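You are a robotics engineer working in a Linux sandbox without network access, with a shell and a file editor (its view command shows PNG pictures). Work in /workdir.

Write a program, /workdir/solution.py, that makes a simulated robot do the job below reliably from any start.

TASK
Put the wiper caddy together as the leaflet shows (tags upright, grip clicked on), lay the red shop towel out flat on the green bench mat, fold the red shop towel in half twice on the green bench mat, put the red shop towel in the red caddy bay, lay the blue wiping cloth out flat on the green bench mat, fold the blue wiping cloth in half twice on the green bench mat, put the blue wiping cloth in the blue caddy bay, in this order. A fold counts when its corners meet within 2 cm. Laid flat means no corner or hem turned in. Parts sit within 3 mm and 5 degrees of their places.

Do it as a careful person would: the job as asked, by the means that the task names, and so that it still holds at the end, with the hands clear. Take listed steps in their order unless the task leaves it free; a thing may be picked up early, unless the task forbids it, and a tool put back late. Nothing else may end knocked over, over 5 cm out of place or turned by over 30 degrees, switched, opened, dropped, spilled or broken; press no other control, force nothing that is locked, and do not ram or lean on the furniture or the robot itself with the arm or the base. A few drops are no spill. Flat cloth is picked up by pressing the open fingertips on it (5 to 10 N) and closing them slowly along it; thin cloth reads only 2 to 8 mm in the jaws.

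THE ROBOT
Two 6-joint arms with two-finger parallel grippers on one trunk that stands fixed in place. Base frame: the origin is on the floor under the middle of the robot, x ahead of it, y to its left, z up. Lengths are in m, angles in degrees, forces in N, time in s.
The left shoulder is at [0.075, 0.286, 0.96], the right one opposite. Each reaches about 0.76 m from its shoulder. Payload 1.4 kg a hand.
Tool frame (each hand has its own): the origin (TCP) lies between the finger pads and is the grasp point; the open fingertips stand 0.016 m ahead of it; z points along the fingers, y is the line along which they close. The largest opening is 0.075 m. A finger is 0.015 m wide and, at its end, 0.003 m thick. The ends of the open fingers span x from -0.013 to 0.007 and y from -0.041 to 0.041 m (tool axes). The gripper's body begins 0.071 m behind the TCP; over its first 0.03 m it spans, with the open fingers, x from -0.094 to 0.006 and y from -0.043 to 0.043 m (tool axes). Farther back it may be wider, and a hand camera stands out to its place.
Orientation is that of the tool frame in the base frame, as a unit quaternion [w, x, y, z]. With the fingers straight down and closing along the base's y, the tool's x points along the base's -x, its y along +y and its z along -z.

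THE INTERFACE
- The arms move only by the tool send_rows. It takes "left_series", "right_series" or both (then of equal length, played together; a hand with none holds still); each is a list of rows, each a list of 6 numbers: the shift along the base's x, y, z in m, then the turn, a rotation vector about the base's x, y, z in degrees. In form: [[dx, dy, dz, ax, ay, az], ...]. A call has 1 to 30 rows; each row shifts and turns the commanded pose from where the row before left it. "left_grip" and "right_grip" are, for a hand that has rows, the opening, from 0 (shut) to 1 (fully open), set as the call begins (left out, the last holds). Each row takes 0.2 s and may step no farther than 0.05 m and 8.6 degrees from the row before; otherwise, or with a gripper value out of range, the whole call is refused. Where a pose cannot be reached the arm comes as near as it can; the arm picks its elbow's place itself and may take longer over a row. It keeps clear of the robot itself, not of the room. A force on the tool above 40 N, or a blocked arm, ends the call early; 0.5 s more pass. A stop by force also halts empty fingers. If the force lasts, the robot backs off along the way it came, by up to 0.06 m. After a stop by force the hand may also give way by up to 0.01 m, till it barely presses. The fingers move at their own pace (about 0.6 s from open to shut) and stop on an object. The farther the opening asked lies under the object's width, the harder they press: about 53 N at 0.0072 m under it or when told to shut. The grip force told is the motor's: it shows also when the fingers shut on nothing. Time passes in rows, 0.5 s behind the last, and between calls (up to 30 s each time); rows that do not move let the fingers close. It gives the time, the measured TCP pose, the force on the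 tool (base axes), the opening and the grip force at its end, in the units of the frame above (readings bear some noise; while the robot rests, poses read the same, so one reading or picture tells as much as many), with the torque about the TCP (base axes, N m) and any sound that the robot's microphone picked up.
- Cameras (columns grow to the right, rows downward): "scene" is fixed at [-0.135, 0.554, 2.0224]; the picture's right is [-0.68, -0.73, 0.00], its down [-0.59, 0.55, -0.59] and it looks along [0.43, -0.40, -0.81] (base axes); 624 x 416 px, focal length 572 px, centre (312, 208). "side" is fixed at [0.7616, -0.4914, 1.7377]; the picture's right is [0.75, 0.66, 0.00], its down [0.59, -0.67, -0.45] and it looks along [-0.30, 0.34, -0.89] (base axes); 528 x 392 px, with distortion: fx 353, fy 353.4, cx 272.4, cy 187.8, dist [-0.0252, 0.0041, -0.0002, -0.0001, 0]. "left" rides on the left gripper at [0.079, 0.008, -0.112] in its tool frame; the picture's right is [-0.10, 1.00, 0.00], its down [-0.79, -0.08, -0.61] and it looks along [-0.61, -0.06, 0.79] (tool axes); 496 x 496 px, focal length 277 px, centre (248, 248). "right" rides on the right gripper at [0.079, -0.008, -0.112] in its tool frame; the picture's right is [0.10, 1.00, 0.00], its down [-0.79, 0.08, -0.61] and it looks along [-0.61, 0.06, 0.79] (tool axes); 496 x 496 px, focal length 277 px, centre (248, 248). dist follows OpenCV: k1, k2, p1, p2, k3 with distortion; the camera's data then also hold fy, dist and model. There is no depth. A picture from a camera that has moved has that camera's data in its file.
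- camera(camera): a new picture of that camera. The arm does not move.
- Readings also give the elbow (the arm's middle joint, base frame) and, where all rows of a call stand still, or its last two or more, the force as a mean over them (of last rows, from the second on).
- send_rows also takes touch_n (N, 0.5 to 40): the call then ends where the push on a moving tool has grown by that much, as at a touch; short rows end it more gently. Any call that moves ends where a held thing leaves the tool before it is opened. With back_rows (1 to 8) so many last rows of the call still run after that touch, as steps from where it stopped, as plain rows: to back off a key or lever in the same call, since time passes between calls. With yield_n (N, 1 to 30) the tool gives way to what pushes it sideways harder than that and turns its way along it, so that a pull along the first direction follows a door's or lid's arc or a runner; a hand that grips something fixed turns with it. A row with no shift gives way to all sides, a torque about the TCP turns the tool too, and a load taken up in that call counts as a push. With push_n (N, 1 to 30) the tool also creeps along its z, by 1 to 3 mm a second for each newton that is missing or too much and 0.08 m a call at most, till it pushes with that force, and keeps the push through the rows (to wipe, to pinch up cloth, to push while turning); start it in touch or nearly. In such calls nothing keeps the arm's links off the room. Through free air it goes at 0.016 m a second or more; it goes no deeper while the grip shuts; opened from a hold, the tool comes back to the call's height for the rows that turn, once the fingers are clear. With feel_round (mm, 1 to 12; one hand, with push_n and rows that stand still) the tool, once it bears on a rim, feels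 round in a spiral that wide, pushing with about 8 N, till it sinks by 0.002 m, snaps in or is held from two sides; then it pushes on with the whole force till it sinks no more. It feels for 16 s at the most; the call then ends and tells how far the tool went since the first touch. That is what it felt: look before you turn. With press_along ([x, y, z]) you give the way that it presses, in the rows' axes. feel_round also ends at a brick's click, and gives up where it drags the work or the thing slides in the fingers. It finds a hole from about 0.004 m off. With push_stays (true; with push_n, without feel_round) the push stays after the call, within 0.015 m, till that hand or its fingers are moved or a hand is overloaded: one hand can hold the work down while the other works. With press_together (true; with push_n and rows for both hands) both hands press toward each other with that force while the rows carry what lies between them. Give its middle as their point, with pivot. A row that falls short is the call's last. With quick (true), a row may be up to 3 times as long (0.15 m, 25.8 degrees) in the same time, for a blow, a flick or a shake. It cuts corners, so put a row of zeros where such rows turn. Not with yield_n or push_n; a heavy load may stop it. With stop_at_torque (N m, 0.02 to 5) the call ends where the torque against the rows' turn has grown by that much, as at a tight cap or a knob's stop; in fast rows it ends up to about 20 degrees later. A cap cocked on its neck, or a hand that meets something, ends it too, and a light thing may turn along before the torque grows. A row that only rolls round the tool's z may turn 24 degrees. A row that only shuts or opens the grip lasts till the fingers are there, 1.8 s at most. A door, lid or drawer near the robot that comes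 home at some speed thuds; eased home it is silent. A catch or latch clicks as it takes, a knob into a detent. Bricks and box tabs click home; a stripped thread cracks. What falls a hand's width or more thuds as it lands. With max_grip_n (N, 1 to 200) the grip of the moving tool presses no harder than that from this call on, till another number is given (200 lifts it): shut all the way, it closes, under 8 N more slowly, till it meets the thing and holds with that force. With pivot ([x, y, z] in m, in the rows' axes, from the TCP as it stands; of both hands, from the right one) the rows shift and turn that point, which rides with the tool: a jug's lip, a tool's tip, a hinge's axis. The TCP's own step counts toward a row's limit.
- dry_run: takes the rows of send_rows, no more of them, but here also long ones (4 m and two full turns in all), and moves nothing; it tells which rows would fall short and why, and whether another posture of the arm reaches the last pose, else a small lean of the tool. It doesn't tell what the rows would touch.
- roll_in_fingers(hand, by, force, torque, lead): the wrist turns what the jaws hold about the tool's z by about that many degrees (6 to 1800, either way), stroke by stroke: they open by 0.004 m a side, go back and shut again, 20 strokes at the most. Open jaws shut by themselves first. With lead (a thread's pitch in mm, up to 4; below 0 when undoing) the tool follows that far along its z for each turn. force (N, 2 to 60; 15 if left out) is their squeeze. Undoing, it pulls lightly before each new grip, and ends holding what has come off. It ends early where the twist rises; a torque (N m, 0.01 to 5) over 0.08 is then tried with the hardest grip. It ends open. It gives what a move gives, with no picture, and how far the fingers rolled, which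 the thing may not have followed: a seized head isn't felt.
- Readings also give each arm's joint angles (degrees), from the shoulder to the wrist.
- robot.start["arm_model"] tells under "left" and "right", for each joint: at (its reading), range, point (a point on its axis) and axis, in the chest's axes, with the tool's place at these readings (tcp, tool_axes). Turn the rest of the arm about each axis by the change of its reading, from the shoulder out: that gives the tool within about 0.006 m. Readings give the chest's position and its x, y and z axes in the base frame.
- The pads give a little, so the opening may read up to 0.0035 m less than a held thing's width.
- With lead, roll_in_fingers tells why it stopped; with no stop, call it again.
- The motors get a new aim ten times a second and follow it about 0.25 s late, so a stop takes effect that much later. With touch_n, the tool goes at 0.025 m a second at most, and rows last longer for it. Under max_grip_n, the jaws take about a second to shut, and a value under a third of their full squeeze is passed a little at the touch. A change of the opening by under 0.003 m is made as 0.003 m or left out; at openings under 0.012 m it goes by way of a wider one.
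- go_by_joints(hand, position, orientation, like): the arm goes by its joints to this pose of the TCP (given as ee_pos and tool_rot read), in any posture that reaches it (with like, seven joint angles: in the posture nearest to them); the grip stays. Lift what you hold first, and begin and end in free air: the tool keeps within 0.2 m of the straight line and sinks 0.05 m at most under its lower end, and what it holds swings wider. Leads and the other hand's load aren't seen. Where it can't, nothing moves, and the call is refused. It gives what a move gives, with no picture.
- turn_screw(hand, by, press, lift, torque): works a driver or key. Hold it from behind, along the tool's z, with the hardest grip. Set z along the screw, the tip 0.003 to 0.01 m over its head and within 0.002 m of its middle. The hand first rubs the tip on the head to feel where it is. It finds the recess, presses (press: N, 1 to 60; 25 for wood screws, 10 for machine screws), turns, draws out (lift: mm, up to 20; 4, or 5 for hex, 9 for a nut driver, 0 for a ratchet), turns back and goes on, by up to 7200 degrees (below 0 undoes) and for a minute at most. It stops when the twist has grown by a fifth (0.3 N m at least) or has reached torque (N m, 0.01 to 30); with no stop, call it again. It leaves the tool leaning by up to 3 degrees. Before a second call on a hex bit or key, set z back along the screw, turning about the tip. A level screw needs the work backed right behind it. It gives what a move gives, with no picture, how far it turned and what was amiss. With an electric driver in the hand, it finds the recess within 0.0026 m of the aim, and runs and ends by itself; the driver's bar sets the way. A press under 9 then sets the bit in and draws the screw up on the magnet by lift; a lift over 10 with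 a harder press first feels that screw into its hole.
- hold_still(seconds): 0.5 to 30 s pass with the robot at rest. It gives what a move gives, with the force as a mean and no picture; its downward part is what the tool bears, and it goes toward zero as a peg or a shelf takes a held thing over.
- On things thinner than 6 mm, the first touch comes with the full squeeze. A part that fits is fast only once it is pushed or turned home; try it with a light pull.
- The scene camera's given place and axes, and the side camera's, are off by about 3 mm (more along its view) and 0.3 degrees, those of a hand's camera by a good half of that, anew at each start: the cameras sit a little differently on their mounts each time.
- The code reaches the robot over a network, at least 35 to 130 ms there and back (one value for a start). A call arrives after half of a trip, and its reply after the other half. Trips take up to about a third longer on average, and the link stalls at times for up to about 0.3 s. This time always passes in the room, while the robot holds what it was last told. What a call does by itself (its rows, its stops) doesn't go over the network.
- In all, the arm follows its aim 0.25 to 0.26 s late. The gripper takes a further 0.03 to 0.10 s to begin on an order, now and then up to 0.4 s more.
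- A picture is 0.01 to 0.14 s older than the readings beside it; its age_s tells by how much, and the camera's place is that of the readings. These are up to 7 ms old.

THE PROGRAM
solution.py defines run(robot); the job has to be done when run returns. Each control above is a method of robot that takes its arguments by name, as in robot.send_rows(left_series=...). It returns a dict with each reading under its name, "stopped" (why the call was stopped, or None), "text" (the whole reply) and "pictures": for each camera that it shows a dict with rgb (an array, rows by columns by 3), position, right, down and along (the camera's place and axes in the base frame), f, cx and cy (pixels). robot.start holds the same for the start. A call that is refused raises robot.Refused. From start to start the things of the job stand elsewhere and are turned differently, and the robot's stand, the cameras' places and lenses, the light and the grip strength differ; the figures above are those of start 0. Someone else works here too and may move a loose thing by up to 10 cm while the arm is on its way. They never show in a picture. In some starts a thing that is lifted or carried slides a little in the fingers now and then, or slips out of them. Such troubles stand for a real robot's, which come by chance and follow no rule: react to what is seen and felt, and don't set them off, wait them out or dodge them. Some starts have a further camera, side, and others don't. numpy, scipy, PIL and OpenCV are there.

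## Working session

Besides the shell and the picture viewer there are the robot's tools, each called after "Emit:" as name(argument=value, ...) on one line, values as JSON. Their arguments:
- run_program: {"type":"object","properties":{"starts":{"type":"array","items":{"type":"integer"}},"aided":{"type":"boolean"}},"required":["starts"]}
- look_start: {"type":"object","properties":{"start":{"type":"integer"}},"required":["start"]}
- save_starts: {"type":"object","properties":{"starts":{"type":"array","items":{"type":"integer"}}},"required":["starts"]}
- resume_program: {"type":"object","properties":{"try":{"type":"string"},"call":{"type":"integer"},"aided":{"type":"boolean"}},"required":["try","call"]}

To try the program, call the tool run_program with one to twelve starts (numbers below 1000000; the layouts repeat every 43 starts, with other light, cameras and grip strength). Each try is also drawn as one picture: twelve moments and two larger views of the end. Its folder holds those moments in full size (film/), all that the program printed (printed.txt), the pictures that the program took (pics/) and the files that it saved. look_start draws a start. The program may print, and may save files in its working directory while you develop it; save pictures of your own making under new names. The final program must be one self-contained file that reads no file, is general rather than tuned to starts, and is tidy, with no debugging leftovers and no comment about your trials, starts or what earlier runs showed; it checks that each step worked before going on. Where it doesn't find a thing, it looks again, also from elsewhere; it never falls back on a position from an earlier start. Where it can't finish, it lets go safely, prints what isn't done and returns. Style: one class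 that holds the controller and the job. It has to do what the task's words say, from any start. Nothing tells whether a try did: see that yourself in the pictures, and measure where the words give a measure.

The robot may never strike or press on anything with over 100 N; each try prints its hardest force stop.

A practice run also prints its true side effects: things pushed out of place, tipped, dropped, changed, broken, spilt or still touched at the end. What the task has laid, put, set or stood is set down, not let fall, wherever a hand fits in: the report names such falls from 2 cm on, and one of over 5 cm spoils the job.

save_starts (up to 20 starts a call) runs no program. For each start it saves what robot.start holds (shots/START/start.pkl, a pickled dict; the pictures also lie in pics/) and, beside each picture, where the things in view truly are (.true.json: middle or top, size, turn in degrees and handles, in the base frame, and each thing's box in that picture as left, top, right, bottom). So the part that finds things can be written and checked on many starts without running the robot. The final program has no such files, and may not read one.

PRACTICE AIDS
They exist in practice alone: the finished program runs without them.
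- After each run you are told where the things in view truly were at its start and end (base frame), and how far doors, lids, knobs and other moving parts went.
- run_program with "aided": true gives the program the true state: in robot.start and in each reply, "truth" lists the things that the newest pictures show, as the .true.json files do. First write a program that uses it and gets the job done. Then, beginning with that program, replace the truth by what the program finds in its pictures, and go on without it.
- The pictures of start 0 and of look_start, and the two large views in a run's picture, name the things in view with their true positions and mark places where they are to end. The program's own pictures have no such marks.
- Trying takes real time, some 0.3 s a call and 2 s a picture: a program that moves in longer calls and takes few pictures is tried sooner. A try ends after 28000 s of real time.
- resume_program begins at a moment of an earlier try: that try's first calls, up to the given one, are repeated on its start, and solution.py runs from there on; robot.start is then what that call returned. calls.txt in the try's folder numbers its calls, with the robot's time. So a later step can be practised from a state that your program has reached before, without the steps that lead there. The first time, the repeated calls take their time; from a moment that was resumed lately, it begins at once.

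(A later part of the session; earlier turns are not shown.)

```bash
cd /workdir && cat src/40_cloth.py exp/common.py exp/e14.py exp/e15.py exp/e9.py dev/devtail.py
```

```text
    # ------------------------------------------------------------ finding and pinching cloth

    def survey(self, colour):
        """The shape of a cloth on the mat, from both hands' cameras."""
        self.move({hand: self.within_reach(hand, (np.array([-0.13, 0.13 * SIDE[hand], 0.33]),
                                                  hand_rotation(-20 * SIDE[hand])), 4.0) for hand in HANDS},
                  openings=dict.fromkeys(HANDS, 0.0))
        return self.whole_cloth(colour, [self.look(hand) for hand in HANDS])

    def whole_cloth(self, colour, views):
        """The cloth's shape, with further looks at whatever part of it the views miss."""
        places = [(-0.08, 0.33), (0.17, 0.33), (0.0, 0.0), (0.05, 0.45), (0.2, 0.1)]
        for _ in range(5):
            cloth = cloth_shape(colour, views)
            if cloth and len(cloth['unseen']) < 4:
                break
            place = cloth['unseen'][len(cloth['unseen']) // 2] if cloth else places.pop(0)
            if cloth:
                place = place + 0.3 * (cloth['middle'] - place)
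            hand = 'left' if place[1] > -0.02 else 'right'
            self.move({hand: self.view_pose(hand, at_height(place, 0), 0.4), OTHER[hand]: self.park_pose(OTHER[hand])})
            views.append(self.look(hand))
        return cloth_shape(colour, views)

    @staticmethod
    def on_cloth(point, rotation):
        """The pose at which the fingertips' lowest edge lies on flat cloth at a point."""
        height = CLOTH_TOP + max(-0.007 * rotation[2, 0], 0.013 * rotation[2, 0])
        return at_height(point, height) - FINGERTIP * rotation[:, 2], rotation

    def stances(self, hand, choices, opening):
        """For choices of (cost, yaw, points): the ways to set both fingertips level on the cloth
        at those points, as (cost, poses, the arm's balls at each), cheapest first."""
        found = []
        for (cost, yaw, points), lean in itertools.product(choices, range(-10, 51, 10)):
            poses = [self.on_cloth(point, hand_rotation(yaw, lean)) for point in points]
            if arm_joints(hand, compose(self.bench, poses[0]))[1] > -0.2:
                room = min(self.room(hand, pose) for pose in poses)
                if room > 3:
                    found.append((cost + (lean / 22) ** 2 + max(0, 12 - room) / 10, poses))
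        clear = ((cost, poses, [self.balls(hand, pose) for pose in poses])
                 for cost, poses in sorted(found, key=lambda stance: stance[0])
                 if all(self.trunk_gap(hand, pose) > 0.035 and self.gap_to_things(hand, pose, opening) > 0.008 for pose in poses))
        return list(itertools.islice(clear, 45))

    def pinch_stances(self, hand, cloth, target, width, yaw=None):
        """The stances for pinching near a target, with the ridge along yaw if that is given."""
        first = self.bearing(hand, at_height(target, 0)) if yaw is None else yaw
        choices = []
        for off in range(-165, 181, 15):
            spot = pinch_spot(cloth, target, first + off, width)
            cost = length(spot - target) / 0.012 + abs(off) / 120 + (0 if yaw is None else abs(wrap(off, 180)) / 20)
            choices.append((cost, first + off, [spot]))
        return self.stances(hand, choices, width)

    @staticmethod
    def best_stance(stances):
        """Of each hand's stances the cheapest that keep the arms apart: their poses (None if there are none) and cost."""
        for chosen in sorted(itertools.product(*stances.values()), key=lambda chosen: sum(stance[0] for stance in chosen)):
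            if len(chosen) == 1 or min(map(ball_gap, chosen[0][2], chosen[1][2])) > 0.03:
                return {hand: stance[1] for hand, stance in zip(stances, chosen)}, sum(stance[0] for stance in chosen)
        return None, np.inf

    def stroke(self, lines, force=3.5):
        """Press the shut fingertips on the cloth at the start of each hand's line and slide it to the line's end."""
        stances = {}
        for hand, (start, end) in lines.items():
            ahead = self.bearing(hand, at_height(start, 0))
            points = [start, end, end + 0.015 * unit(end - start)]
            stances[hand] = self.stances(hand, [(abs(off) / 120, ahead + off, points) for off in range(-105, 106, 15)], 0.0)
        poses = self.best_stance(stances)[0]
        if poses is None:
            return False
        say('STROKE', {h: self.wrist_state(h, p[0]).round().tolist() for h, p in poses.items()}, lines)
        ways = {hand: unit(at_height(end - start, 0)) for hand, (start, end) in lines.items()}
        self.hover({hand: path[0] for hand, path in poses.items()}, 0.0)
        trail = {hand: self.aim(hand)[0] - self.pose(hand)[0] for hand in poses}
        self.press({hand: path[0] for hand, path in poses.items()}, force)
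        self.move({hand: shifted(self.pushing(hand, path[1], force * (0.7 * ways[hand] - Z)), trail[hand])
                   for hand, path in poses.items()}, speed=0.06)
        lack = {hand: np.clip((path[1][0] - self.pose(hand)[0]) @ ways[hand], 0, 0.015) for hand, path in poses.items()}
        if max(lack.values()) > 0.003:
            self.move({hand: shifted(self.aim(hand), lack[hand] * ways[hand]) for hand in poses}, speed=0.05)
        self.move({hand: [shifted(self.pose(hand), rise * Z) for rise in (0.012, 0.06)] for hand in poses}, speed=0.12)
        return True

    def hover(self, poses, opening):
        """Bring the hands to just above poses on the bench."""
        height = max(0.1, min(self.pose(hand)[0][2] for hand in poses) - 0.18)
        return self.move({hand: [shifted(pose, height * Z), shifted(pose, 0.014 * Z)] for hand, pose in poses.items()},
                         openings=dict.fromkeys(poses, opening), max_grip_n=200)

    def holds_cloth(self, hands):
        return all(self.opening(hand) > 0.0008 for hand in hands)

    def press(self, poses, force):
        """Set the fingertips down at the poses and press on the bench."""
        trail = {hand: self.aim(hand)[0] - self.pose(hand)[0] for hand in poses}
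        return self.move({hand: [shifted(pose, trail[hand]), shifted(self.pushing(hand, pose, -force * Z), trail[hand])]
                          for hand, pose in poses.items()}, speed=0.035)

    def pinch(self, poses, width):
        """Press the open fingertips on the cloth and close them; tells whether every hand has caught it."""
        height = max(0.1, min(self.pose(hand)[0][2] for hand in poses) - 0.18)
        route = {hand: [shifted(pose, height * Z), shifted(pose, 0.012 * Z)] for hand, pose in poses.items()}
        for attempt in range(3):
            if not self.move(route, openings=dict.fromkeys(route, width + 0.006 * attempt), max_grip_n=200):
                return False
            self.press({hand: poses[hand] for hand in route}, self.force)
            self.set_fingers(dict.fromkeys(route, 0.0), max_grip_n=self.squeeze)
            route = {hand: [shifted(pose, rise * Z) for rise in (0.02, 0.03, 0.012)]
                     for hand, pose in poses.items() if not self.holds_cloth([hand])}
            if not route:
                break
            self.move({hand: path[0] for hand, path in route.items()})
        self.move({hand: shifted(pose, 0.03 * Z) for hand, pose in poses.items()}, speed=0.1)
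        return self.holds_cloth(poses)

    def let_go(self, hands, width=0.03):
        self.set_fingers(dict.fromkeys(hands, width))
        self.shift(hands, 0.08 * Z)
def both(j,x,z,w,y=0,lean=12): return {h:j.tips_pose(h,np.array([x,y+SIDE[h]*w/2,z]),hand_rotation(-90*SIDE[h],lean)) for h in HANDS}
def go(j,W,**o): return j.move({h:[p[h] for p in W] for h in W[0]},**o)
def up(P,d): return {h:shifted(p,d*Z) for h,p in P.items()}
def sync(j,hands):
    for h in hands: j.command[h]=j.read_pose(h)
def top(j,col):
    cloth=j.survey(col); nm=NAME[col]; say('TOP',j.robot.n,'%.4f'%cloth['area'],j.robot.truth[nm]['lies_open'],j.true(nm,'own_corners').round(3).tolist())
    pickle.dump((j.robot.n,cloth),open('cloths.pkl','ab')); return cloth
def tips4(cloth):
    """extreme points: far-left, near-left, near-right, far-right"""
    o=cloth['outline']; a=wrap(cv2.minAreaRect(o.astype(np.float32))[2],90)
    D=[toward(a+45+90*k)[:2] for k in range(4)]
    return [o[(o@d).argmax()] for d in D],D
def plan_lay(j,cloth,H,W):
    best=None; O=cloth['outline']
    fresh=lambda c: 0.45 if any(length(c['point']-p)<0.07 for p in j.held) else 1
    hems=sorted([(m*fresh(a)*fresh(b),a,b) for m,a,b in likely_hems(cloth)],key=lambda t:-t[0])
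    for score,a,b in hems[:5]:
        if best and score<best[0]: break
        u=unit(b['point']-a['point']); n=np.array([-u[1],u[0]]); k=int(1000*(H+W/2))
        if H>0.02: ends=[O[(a['index']-k)%len(O)]+0.013*u,O[(b['index']+k)%len(O)]-0.013*u]
        else: ends=[c['point']+0.018*c['inward']+(W/2+H-0.013)*n for c in (a,b)]
        for l,r in (ends,ends[::-1]):
            if abs(wrap(heading(l-r)-90))>100: continue
            P,cost=j.best_stance({'left':j.pinch_stances('left',cloth,l,W,heading(r-l)),'right':j.pinch_stances('right',cloth,r,W,heading(l-r))})
            if P and (best is None or score/(1+0.1*cost)>best[0]): best=(score/(1+0.1*cost),{h:p[0] for h,p in P.items()},np.sign(cross(n,r-l)))
    return best
def lay(j,cloth,H=0.06,W=0.036,roll=30,flip=False,zt=0.022,back=0.6):
    best=plan_lay(j,cloth,H,W)
    if best is None: say('NO PAIR'); return None
    _,P,way=best
    if flip: way=-way
    pickle.dump((j.robot.n,P),open('plans.pkl','ab'))
    ok=j.pinch(P,W); say('PINCH2',ok,[j.opening(h) for h in HANDS],H,way,flip)
    if not ok:
        j.shift(HANDS,-0.022*Z,speed=0.06); j.let_go(HANDS,W); return False
    line=j.tips('left')-j.tips('right'); w=min(length(line),0.3); rot=wrap(90-heading(line))
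    yaws={h:np.clip(j.wrist_state(h,P[h])[3]+rot,-28*SIDE[h]-85,-28*SIDE[h]+85) for h in HANDS}
    def one(h,x,z,w,roll):
        p=np.array([x*way,0.01+SIDE[h]*w/2+max(0,length(line)-0.25)/2,z])
        for lean in range((18 if h=='left' else 4) if abs(yaws[h])>60 and yaws[h]*SIDE[h]<0 else 0,-31,-5):
            pose=j.tips_pose(h,p,turn(Y,-roll*way)@hand_rotation(yaws[h],lean))
            if j.trunk_gap(h,pose)>0.035: break
        return shifted(pose,trail[h])
    def B(x,z,roll=0): return {h:one(h,x,z,w,roll) for h in HANDS}
    L=CLOTH_SIDE-W-H; trail={h:np.zeros(3) for h in HANDS}
    go(j,[{h:shifted(j.aim(h),0.08*Z) for h in HANDS},B(-0.08,L+0.07)])
    trail={h:(j.aim(h)[0]-j.pose(h)[0])*[1,0,1] for h in HANDS}
    for k in range(5):
        w+=0.025; go(j,[B(-0.08,L+0.07)],speed=0.1); got=length(j.tips('left')-j.tips('right')); say('WIDTH',w,got)
        if w-got>0.015 or w>0.3: break
    w=got+0.012
    say('HANG',j.true(j.nm,'own_corners').round(3).tolist())
    first=[B(-0.165,L+0.06),B(-0.165,L+0.015),B(-0.115,L-0.02)]
    if H>0.02:
        xt=-CLOTH_SIDE/2+L-0.35*H
        go(j,first+[B(xt-0.02,H+0.012,roll/2),B(xt,H+0.008,roll)],speed=0.15)
        say('HANG',j.true(j.nm,'own_corners').round(3).tolist()); xe=xt-back*H
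        if j.pics:
            for h in HANDS: j.picture(h)
        go(j,[B(xe,zt,roll)],speed=0.06)
    else:
        xe=-CLOTH_SIDE/2+L; roll=0
        go(j,first+[B(xe-0.03,0.04),B(xe,0.012)],speed=0.18)
    if j.pics:
        for h in HANDS: j.picture(h)
    if not j.holds_cloth(HANDS): say('LOST')
    w=got; z=zt if H>0.02 else 0.012
    go(j,[B(xe,z,roll)],openings=dict.fromkeys(HANDS,0.024),rest=1)
    go(j,[B(xe-0.03*np.sin(np.radians(roll)),z+0.03,roll),B(xe-0.03,0.1,roll/2)])
    j.held=[np.array([way*0.11,s*0.12]) for s in (1,-1)]
    return way
def unroll(j,cloth,way,side=0.04):
    C,D=tips4(cloth); (a,b),(c,d)=((0,3),(1,2))[::int(way)]
    u=unit(C[c]-C[d]); n=way*np.array([u[1],-u[0]]); O=cloth['outline']; lines={}
    mid=(C[c]+C[d])/2
    for h,k in zip(HANDS,(a,b)):
        near=O[abs((O-C[k])@u+SIDE[h]*side)<0.002]; s=near[(near@n).argmax()]-0.012*n
        lines[h]=(s,mid+(CLOTH_SIDE-0.012+0.008)*n+SIDE[h]*(CLOTH_SIDE/2-side+0.004)*u)
    return j.stroke(lines)
def lay_s(j,cloth,H=0.014,W=0.036,roll=15,force=4.0,sweep=0.014,over=0.012):
    best=plan_lay(j,cloth,H,W)
    if best is None: say('NO PAIR'); return None
    _,P,way=best
    pickle.dump((j.robot.n,P),open('plans.pkl','ab'))
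    ok=j.pinch(P,W); say('PINCH2',ok,[j.opening(h) for h in HANDS],H,way)
    if not ok:
        j.shift(HANDS,-0.022*Z,speed=0.06); j.let_go(HANDS,W); return False
    line=j.tips('left')-j.tips('right'); w=min(length(line),0.3); rot=wrap(90-heading(line))
    yaws={h:np.clip(j.wrist_state(h,P[h])[3]+rot,-28*SIDE[h]-85,-28*SIDE[h]+85) for h in HANDS}
    x0=np.clip(0.40-j.bench[0][0],-0.018,0.018)
    def one(h,x,z,w,roll,op):
        p=np.array([x0+x*way,0.01+SIDE[h]*w/2+max(0,length(line)-0.25)/2,0])
        for lean in range((16 if h=='left' else 6) if abs(yaws[h])>60 and yaws[h]*SIDE[h]<0 else 0,-31,-5):
            R=turn(Y,-roll*way)@hand_rotation(yaws[h],lean); out=R[:,1]*np.sign(R[0,1]*way)*op/2
            pose=j.within_reach(h,shifted(j.on_cloth(p,R),z*Z-out),2.0,FINGERTIP)
            if j.trunk_gap(h,pose)>0.03: break
        return shifted(pose,trail[h])
    def B(x,z,roll=0,op=0): return {h:one(h,x,z,w,roll,op) for h in HANDS}
    def F(b,mu): return {h:j.pushing(h,p,force*(mu*way*X-Z)) for h,p in b.items()}
    L=CLOTH_SIDE-W-H; trail={h:np.zeros(3) for h in HANDS}
    go(j,[{h:shifted(j.aim(h),0.08*Z) for h in HANDS},B(-0.08,L+0.07)])
    trail={h:(j.aim(h)[0]-j.pose(h)[0])*[1,0,1] for h in HANDS}
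    for k in range(5):
        w+=0.025; go(j,[B(-0.08,L+0.07)],speed=0.1); got=length(j.tips('left')-j.tips('right')); say('WIDTH',w,got)
        if w-got>0.015 or w>0.3: break
    w=got+0.012
    xt=-CLOTH_SIDE/2+L-0.45*(H+0.01)-over; xe=xt-sweep
    go(j,[B(-0.17,L+0.06),B(-0.17,L+0.015),B(-0.125,L-0.02),B(xt-0.025,H+0.025,roll),B(xt,H+0.008,roll)],speed=0.18)
    trail={h:(j.aim(h)[0]-j.pose(h)[0])*[1,0,1] for h in HANDS}
    def shot(t):
        say('HANG',t,j.true(j.nm,'own_corners').round(3).tolist())
        if j.pics:
            for h in HANDS: j.picture(h)
    shot('air')
    go(j,[B(xe,0.002,roll),F(B(xe,0,0),0),F(B(xe,0,-15,0.005),0)],speed=0.04,spin=25)
    shot('down')
    if not j.holds_cloth(HANDS): say('LOST')
    end=CLOTH_SIDE/2-H
    go(j,[F(B(xe+0.04,0,-7,0.064),0.7),F(B(end,0,-6,0.064),0.7)],speed=0.04,openings=dict.fromkeys(HANDS,0.06))
    shot('drawn'); say('LAG',[(B(end,0,-6,0.064)[h][0]-trail[h]-j.pose(h)[0]).round(3) for h in HANDS],[j.wrist_state(h,j.pose(h)).round() for h in HANDS])
    go(j,[{h:shifted(j.pose(h),z*Z) for h in HANDS} for z in (0.015,0.08)],speed=0.12)
    j.held=[np.array([way*0.11,s*0.12]) for s in (1,-1)]
    return way
def draw_out(j,cloth,rng):
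    h='left' if cloth['middle'][1]>0.08 else rng.choice(HANDS); W=0.05; best=None
    for c in cloth['corners']:
        o=j.pinch_options(h,cloth,c['point']+0.02*c['inward'],W)
        if o:
            sc=length(c['point']-cloth['middle'])+0.06*corner_merit(c)-0.012*o[0][0]+rng.normal(0,0.01)
            if best is None or sc>best[0]: best=sc,o[0][1],c
    j.park(OTHER[h]); P={h:best[1]}; c=best[2]
    pickle.dump((j.robot.n-1,P),open('plans.pkl','ab'))
    ok=j.pinch(P,W); j.picture(h); say('PINCH1',ok,j.opening(h))
    if not ok: j.shift([h],0.1*Z); return False
    j.move({h:[j.reach_down(h,at_height(0.6*cloth['middle']+0.4*c['point'],0.40)),j.reach_down(h,[0.0,-0.13*SIDE[h],0.41]),j.reach_down(h,[-0.0,0.12*SIDE[h],0.06]),j.reach_down(h,[-0.0,0.16*SIDE[h],0.026])]},speed=0.2)
    j.let_go([h],0.05); j.held=[j.tips(h)[:2]]; return True
def hem(j,cloth,rng,V):
    best=None; W=0.036; H={'X':0.013,'P':0.010,'D':0.022,'C':0.008}[V]; tilt=rng.choice([0,2.5]); sweep=rng.choice([0,1]) if V in 'X' else 1
    fresh=lambda c: 0.45 if any(length(c['point']-p)<0.07 for p in j.held) else 1
    hems=sorted([(m*fresh(a)*fresh(b),a,b) for m,a,b in likely_hems(cloth)],key=lambda t:-t[0])
    for score,a,b in hems[:5]:
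        if best and score<best[0]: break
        for l,r in ((a,b),(b,a)):
            if abs(wrap(heading(l['point']-r['point'])-90))>100: continue
            u=unit(r['point']-l['point']); n=np.array([-u[1],u[0]]); n*=np.sign(n@(cloth['middle']-l['point']))
            T={}; Yw={}
            for h,c,e in (('left',l,u),('right',r,-u)):
                T[h]=c['point']+{'X':0.015*c['inward']+(W/2+H-0.01)*e,'P':0.018*c['inward']+(W/2+H-0.013)*n,'D':(W/2+H)*c['inward'],'C':0.036*c['inward']}[V]
                y={'X':heading(n),'P':heading(e),'D':heading(e-n),'C':heading(e+n)}[V]; bb=j.bearing(h,at_height(T[h],0))
                Yw[h]=y if V=='P' else bb+wrap(y-bb,180)
            P,cost=j.pinch_pair(cloth,T,W,Yw)
            if P and (best is None or score/(1+0.1*cost)>best[0]): best=(score/(1+0.1*cost),P,l,r,cost,np.sign(cross(n,u)))
    if best is None: say('NO PAIR'); return draw_out(j,cloth,rng)
    _,P,l,r,cost,way=best
    say('PAIR',best[0],cost,way,[(c['point'],int(c['angle']),c['runs']) for c in (l,r)],[j.wrist_state(h,P[h]).round() for h in HANDS])
    pickle.dump((j.robot.n,P),open('plans.pkl','ab')); before=j.robot.truth[j.nm]['lies_open']
    ok=j.pinch(P,W); say('PINCH2',ok,[j.opening(h) for h in HANDS])
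    if not ok:
        j.shift(HANDS,-0.022*Z,speed=0.06); j.let_go(HANDS,W); return False
    line=j.tips('left')-j.tips('right'); w=min(length(line),0.3); rot=wrap(90-heading(line))
    yaws={h:np.clip(j.wrist_state(h,P[h])[3]+rot,-28*SIDE[h]-85,-28*SIDE[h]+85) for h in HANDS}
    def one(h,x,z,w):
        p=np.array([x*way,SIDE[h]*w/2+max(0,length(line)-0.25)/2,z])
        for lean in range(10 if abs(yaws[h])>60 and yaws[h]*SIDE[h]<0 else 0,-31,-5):
            pose=j.tips_pose(h,p,hand_rotation(yaws[h],lean))
            if j.trunk_gap(h,pose)>0.035: break
        return pose
    def both(x,z,w): return {h:one(h,x,z,w) for h in HANDS}
    go(j,[{h:shifted(j.aim(h),0.08*Z) for h in HANDS},both(-0.05,0.32,w)])
    for k in range(5):
        w+=0.025; go(j,[both(-0.05,0.32,w)],speed=0.1); got=length(j.tips('left')-j.tips('right')); say('WIDTH',w,got)
        if w-got>0.015 or w>0.3: break
    w=got+j.tense
    say(j.true(j.nm,'own_corners').round(3).tolist())
    if not j.holds_cloth(HANDS): say('LOST')
    out={}
    for h in HANDS:
        d=toward(yaws[h]+90); out[h]=d*np.sign(d@[way,SIDE[h],0])*(V!='C')
    flap=0.012+np.mean([abs(o[0]) for o in out.values()])*W+0.015*(V=='C')
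    drop=CLOTH_SIDE-flap; end=CLOTH_SIDE/2-flap; back={'X':0,'P':0.03,'D':0.025,'C':0.015}[V]
    go(j,[both(-0.15,0.29,w),both(-0.15,drop+0.02,w),both(-0.10,drop-0.02,w),both(end+back-0.03,0.04+back,w),both(end+back,0.02+back,w)],speed=0.18)
    for h in HANDS: j.picture(h)
    E=both(end,0.005,w if V=='P' else got-0.012*sweep)
    def pressed(d): return {h:j.pushing(h,nudged(p,np.r_[d*out[h],np.radians(tilt)*np.cross(Z,out[h])],carried(p,FINGERTIP*Z)),-j.f2*Z) for h,p in E.items()}
    go(j,[up(E,0.002),pressed(0)],speed=0.04)
    go(j,[pressed(W/2+0.014)],speed=0.07,openings=dict.fromkeys(HANDS,W+0.004),max_grip_n=200)
    for h in HANDS: j.picture(h)
    j.held=[j.tips(h)[:2]+0.03*out[h][:2] for h in HANDS]
    go(j,[{h:(at_height(j.pose(h)[0],z),E[h][1]) for h in HANDS} for z in (0.035,0.11)])
    say('LAID',j.robot.n,V,sweep,tilt,way,before,j.robot.truth[j.nm]['lies_open'])
    return True
def square(cloth):
    b=cv2.boxPoints(cv2.minAreaRect(cloth['outline'].astype(np.float32))).astype(float); m=(b+np.roll(b,1,0))/2
    return m[m[:,1].argmax()],m[m[:,1].argmin()]
def fold1(j,cloth):
    l,r=square(cloth); u=unit(r-l); W=0.04
    P,cost=j.pinch_pair(cloth,{'left':l+0.016*u,'right':r-0.016*u},W,{'left':heading(u),'right':heading(-u)})
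    pickle.dump((j.robot.n,P),open('plans.pkl','ab'))
    ok=j.pinch(P,W); say('PINCHA',ok,[j.opening(h) for h in HANDS]); w=length(j.tips('left')-j.tips('right'))+0.012
    def B(x,z,roll=0): return {h:nudged(p,np.r_[0,0,0,0,-np.radians(roll),0],carried(p,FINGERTIP*Z)) for h,p in both(j,x,z,w).items()}
    go(j,[{h:shifted(j.aim(h),0.06*Z) for h in HANDS},B(0.0,0.17),B(0.11,0.15)],speed=0.12); say(j.true(j.nm,'own_corners').round(3).tolist())
    go(j,[B(0.07,0.105),B(-0.02,0.03,35),B(-0.05,0.012,40)],speed=0.12)
    j.set_fingers(dict.fromkeys(HANDS,0.014))
    go(j,[B(-0.08,0.025,40),B(-0.08,0.1,20)],speed=0.1)
def fold2(j,cloth,rng):
    l,r=square(cloth); u=unit(r-l); W=rng.choice([0.05,0.07]); j.force=rng.choice([8,16]); h='right'; j.park('left'); say('FOLD2',W,j.force)
    P={h:j.pinch_options(h,cloth,(l+r)/2+[0.005,0],W,heading(u)+90)[0][1]}
    pickle.dump((j.robot.n-1,P),open('plans.pkl','ab'))
    ok=j.pinch(P,W); say('PINCHB',ok,j.opening(h)); j.picture(h); p=j.tips(h)
    def B(y,z,roll=0): return {h:j.tips_pose(h,np.array([p[0],p[1]+y,z]),turn(X,roll)@hand_rotation(0))}
    go(j,[B(0,0.17),B(0.09,0.15)],speed=0.1); say(j.true(j.nm,'own_corners').round(3).tolist())
    for n in j.fixed: j.picture(n)
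    go(j,[B(0.05,0.10),B(-0.04,0.03,35),B(-0.07,0.016,40)],speed=0.1)
    j.set_fingers({h:0.02}); go(j,[B(-0.11,0.03,40),B(-0.11,0.12,20)],speed=0.1)
def run(robot):
    j=Dev(robot); j.calibrate(); j.set_fingers({'left':0.0}); j.mark('cal')
    s=int(os.getcwd().split('start')[-1]); col=('red','blue')[s%2]; j.nm=NAME[col]; rng=np.random.default_rng(s)
    j.force=7; j.squeeze=200; j.tense=0.012; j.f2=4.5; j.held=[]; V='XXDCXP'[s//2%6]; say('VAR',col,V)
    for k in range(3):
        if draw_out(j,j.whole_cloth(col,[]),rng): break
    for rep in range(9):
        cloth=top(j,col); j.mark('seen'); op=j.robot.truth[j.nm]['lies_open']
        if rep==8 or rep>=5 and op>=0.95-0.02*(rep-5): break
        hem(j,cloth,rng,V)
    if op>0.85 or 'mock' in os.getcwd():
        fold1(j,cloth); cloth=top(j,col); j.mark('fold1'); fold2(j,cloth,rng); top(j,col); j.mark('fold2')

# ======================= development harness (not part of the final program)
import sys, pickle, time, os, traceback, builtins
sys.path.insert(0, '/workdir/dev')
from logbot import Log
np.set_printoptions(precision=4, suppress=True, linewidth=200)
cv2.setNumThreads(1)
def say(*a):
    with open('dev.txt', 'a') as f: builtins.print(*a, file=f)
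class Dev(CaddyJob):
    def __init__(self, robot):
        self.robot = Log(robot); self.reading = robot.start
        if 'right' in robot.start['pictures'] and 'left' in robot.start['pictures']: super().__init__(self.robot)
        self.t0 = time.time(); os.makedirs('st', exist_ok=True)
    def state(self): return {k: v for k, v in self.__dict__.items() if k not in ('robot', 'reading', 't0', 'overview')}
    def mark(self, name=''):
        pickle.dump(self.state(), open('st/%04d.pkl' % self.robot.n, 'wb')); say('### MARK', name, 'call', self.robot.n, 'real %.0f' % (time.time() - self.t0), 'sim', self.reading.get('time'))
    def restore(self, run, call):
        self.__dict__.update(pickle.load(open('/workdir/runs/%s/st/%04d.pkl' % (run, call), 'rb'))); self.robot.n = call; self.overview = []; self.__dict__.setdefault('parts', {}); self.__dict__.setdefault('leaflet', (np.array([0.25,0,0.0]), turn(Y,30))); self.__dict__.setdefault('gains', {n: np.ones(3, np.float32) for n in ('left','right','scene','side')})
    def send(self, paths, openings=None, **options):
        t = time.time(); goal = {h: p[-1] for h, p in paths.items()}; ok = super().send(paths, openings, **options); r = self.reading
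        who = [f.name for f in traceback.extract_stack()[:-1] if f.name not in ('send', 'move', 'shift', 'set_fingers')][-1]
        say(self.robot.n, who, '%dr %.0fs t=%.0f' % (len(next(iter(paths.values()))), time.time() - t, r['time']), *['| %s %s e%s F%s op %.1f/%.0f' % (h[0], (self.pose(h)[0] * 1000).round(1).tolist(), ((self.read_pose(h)[0] - goal[h][0]) * 1000).round(1).tolist(), r[h + '_ft_force'], r[h + '_opening'] * 1000, r[h + '_grip_force']) for h in paths], options or '', '' if ok else 'STOP %s' % r['stopped'])
        extra = [l for l in r['text'].split('\n') if not l.startswith(('time', 'left_', 'right_', 'chest', 'left joints', 'right joints', 'stops so far'))]
        if extra: say('    >>', extra)
        return ok
    def picture(self, name):
        view = super().picture(name); view['n'] = self.robot.n; self.keep(view); return view
    def keep(self, view):
        with open('views.pkl', 'ab') as f: pickle.dump(dict({k: v for k, v in view.items() if not (isinstance(v, np.ndarray) and v.size > 1000)}, gain=self.gains[view['name']], bench=self.bench, caddy=self.caddy, truth=dict(self.robot.truth), hands={h: (self.pose(h), self.opening(h)) for h in HANDS}), f)
    def look(self, hand):
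        before = self.pose(hand); view = super().look(hand); self.keep(view)
        say(self.robot.n, 'look', hand, 'support', view['support'], 'innov', ((view['tool'][0] - before[0]) * 1000).round(1), np.degrees(to_rotvec(view['tool'][1] @ before[1].T)).round(2), '' if not self.caddy else 'caddy %s %.2f' % ((self.caddy[0][:2] * 1000).round(1), heading(self.caddy[1][:, 0])))
        return view
    def true(self, name, key='centre'):
        return np.array(self.robot.truth[name][key]) - np.array(self.robot.truth['green bench mat']['top']) + MAT_TOP * Z
    def report(self, name, held=None):
        self.picture('right')
        t = self.robot.truth; n = {'grip': 'carry grip'}.get(name, name); o = ''
        if 'wiper caddy' in t:
            c = t['wiper caddy']; R = turn(Z, c['yaw'] + 90); p = R.T @ (np.array(t[n]['centre']) - c['centre']) + [0, 0.004, 0.025 - PART_SIZE[name][2] / 2] - PART_SEAT[name][0]
            o = 'true %s yaw %.0f tilt %s caddy %s' % ((turn(Z, -PART_SEAT[name][1]) @ p * 1000).round(0), wrap(t[n].get('yaw', 0) - c['yaw'] - 90 - PART_SEAT[name][1], 180), t[n].get('tilt'), (self.true('wiper caddy')[:2] * 1000 - [40, -301]).round())
        if held:
            b = compose(inverse(self.seat_of(name)), compose(self.pose('right'), held)); o += ' belief %s %s' % ((b[0] * 1000).round(1), np.degrees(to_rotvec(b[1])).round(1))
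        say('REPORT', self.robot.n, name, o)
NAME = {'red': 'red shop towel', 'blue': 'blue wiping cloth'}
```

Emit:
resume_program(try="012_start7", call=132, aided=true)

```text
start 7: the program ran to its end; ended at 282 s after 51 calls; force stops 0; side effects: none; picture: runs/025_start7/film.png
truly, at the start (base frame, m): divider middle [0.351, -0.49, 0.788], turned 21.0 degrees; red tag middle [0.528, -0.46, 0.781], turned 5.0 degrees; blue tag middle [0.703, -0.456, 0.781], turned 9.0 degrees; carry grip middle [0.621, -0.136, 0.753], turned 57.0 degrees; red shop towel middle [0.363, 0.343, 0.758], its own corners [[0.408, 0.37, 0.741], [0.451, 0.326, 0.757], [0.299, 0.359, 0.741], [0.326, 0.429, 0.741]], 27% lying open; green bench mat top [0.425, 0.0, 0.742], turned -90.0 degrees; red caddy bay top [0.368, -0.305, 0.744], turned -90.0 degrees; blue wiping cloth middle [0.582, 0.264, 0.755], its own corners [[0.496, 0.277, 0.741], [0.548, 0.169, 0.744], [0.567, 0.173, 0.761], [0.603, 0.39, 0.741]], 26% lying open; blue caddy bay top [0.562, -0.305, 0.744], turned -90.0 degrees; divider stand middle [0.351, -0.49, 0.753], turned 21.0 degrees; wiper caddy middle [0.465, -0.301, 0.765], turned -90.0 degrees; first tag stand middle [0.528, -0.46, 0.753], turned 5.0 degrees
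truly, at the end (base frame, m): divider middle [0.351, -0.49, 0.788], turned 21.0 degrees; red tag middle [0.528, -0.46, 0.781], turned 5.0 degrees; blue tag middle [0.703, -0.456, 0.781], turned 9.0 degrees; carry grip middle [0.621, -0.136, 0.753], turned 57.0 degrees; red shop towel middle [0.363, 0.343, 0.758], its own corners [[0.408, 0.37, 0.741], [0.451, 0.326, 0.757], [0.299, 0.359, 0.741], [0.326, 0.429, 0.741]], 27% lying open; green bench mat top [0.425, 0.0, 0.742], turned -90.0 degrees; red caddy bay top [0.368, -0.305, 0.744], turned -90.0 degrees; blue wiping cloth middle [0.583, -0.29, 0.764], its own corners [[0.571, -0.281, 0.797], [0.626, -0.326, 0.768], [0.609, -0.281, 0.75], [0.654, -0.261, 0.766]], 20% lying open; blue caddy bay top [0.562, -0.305, 0.744], turned -90.0 degrees; wiper caddy middle [0.465, -0.301, 0.765], turned -90.0 degrees; first tag stand middle [0.528, -0.46, 0.753], turned 5.0 degrees; second tag stand middle [0.703, -0.456, 0.753], turned 9.0 degrees; divider stand middle [0.351, -0.49, 0.753], turned 21.0 degrees
```

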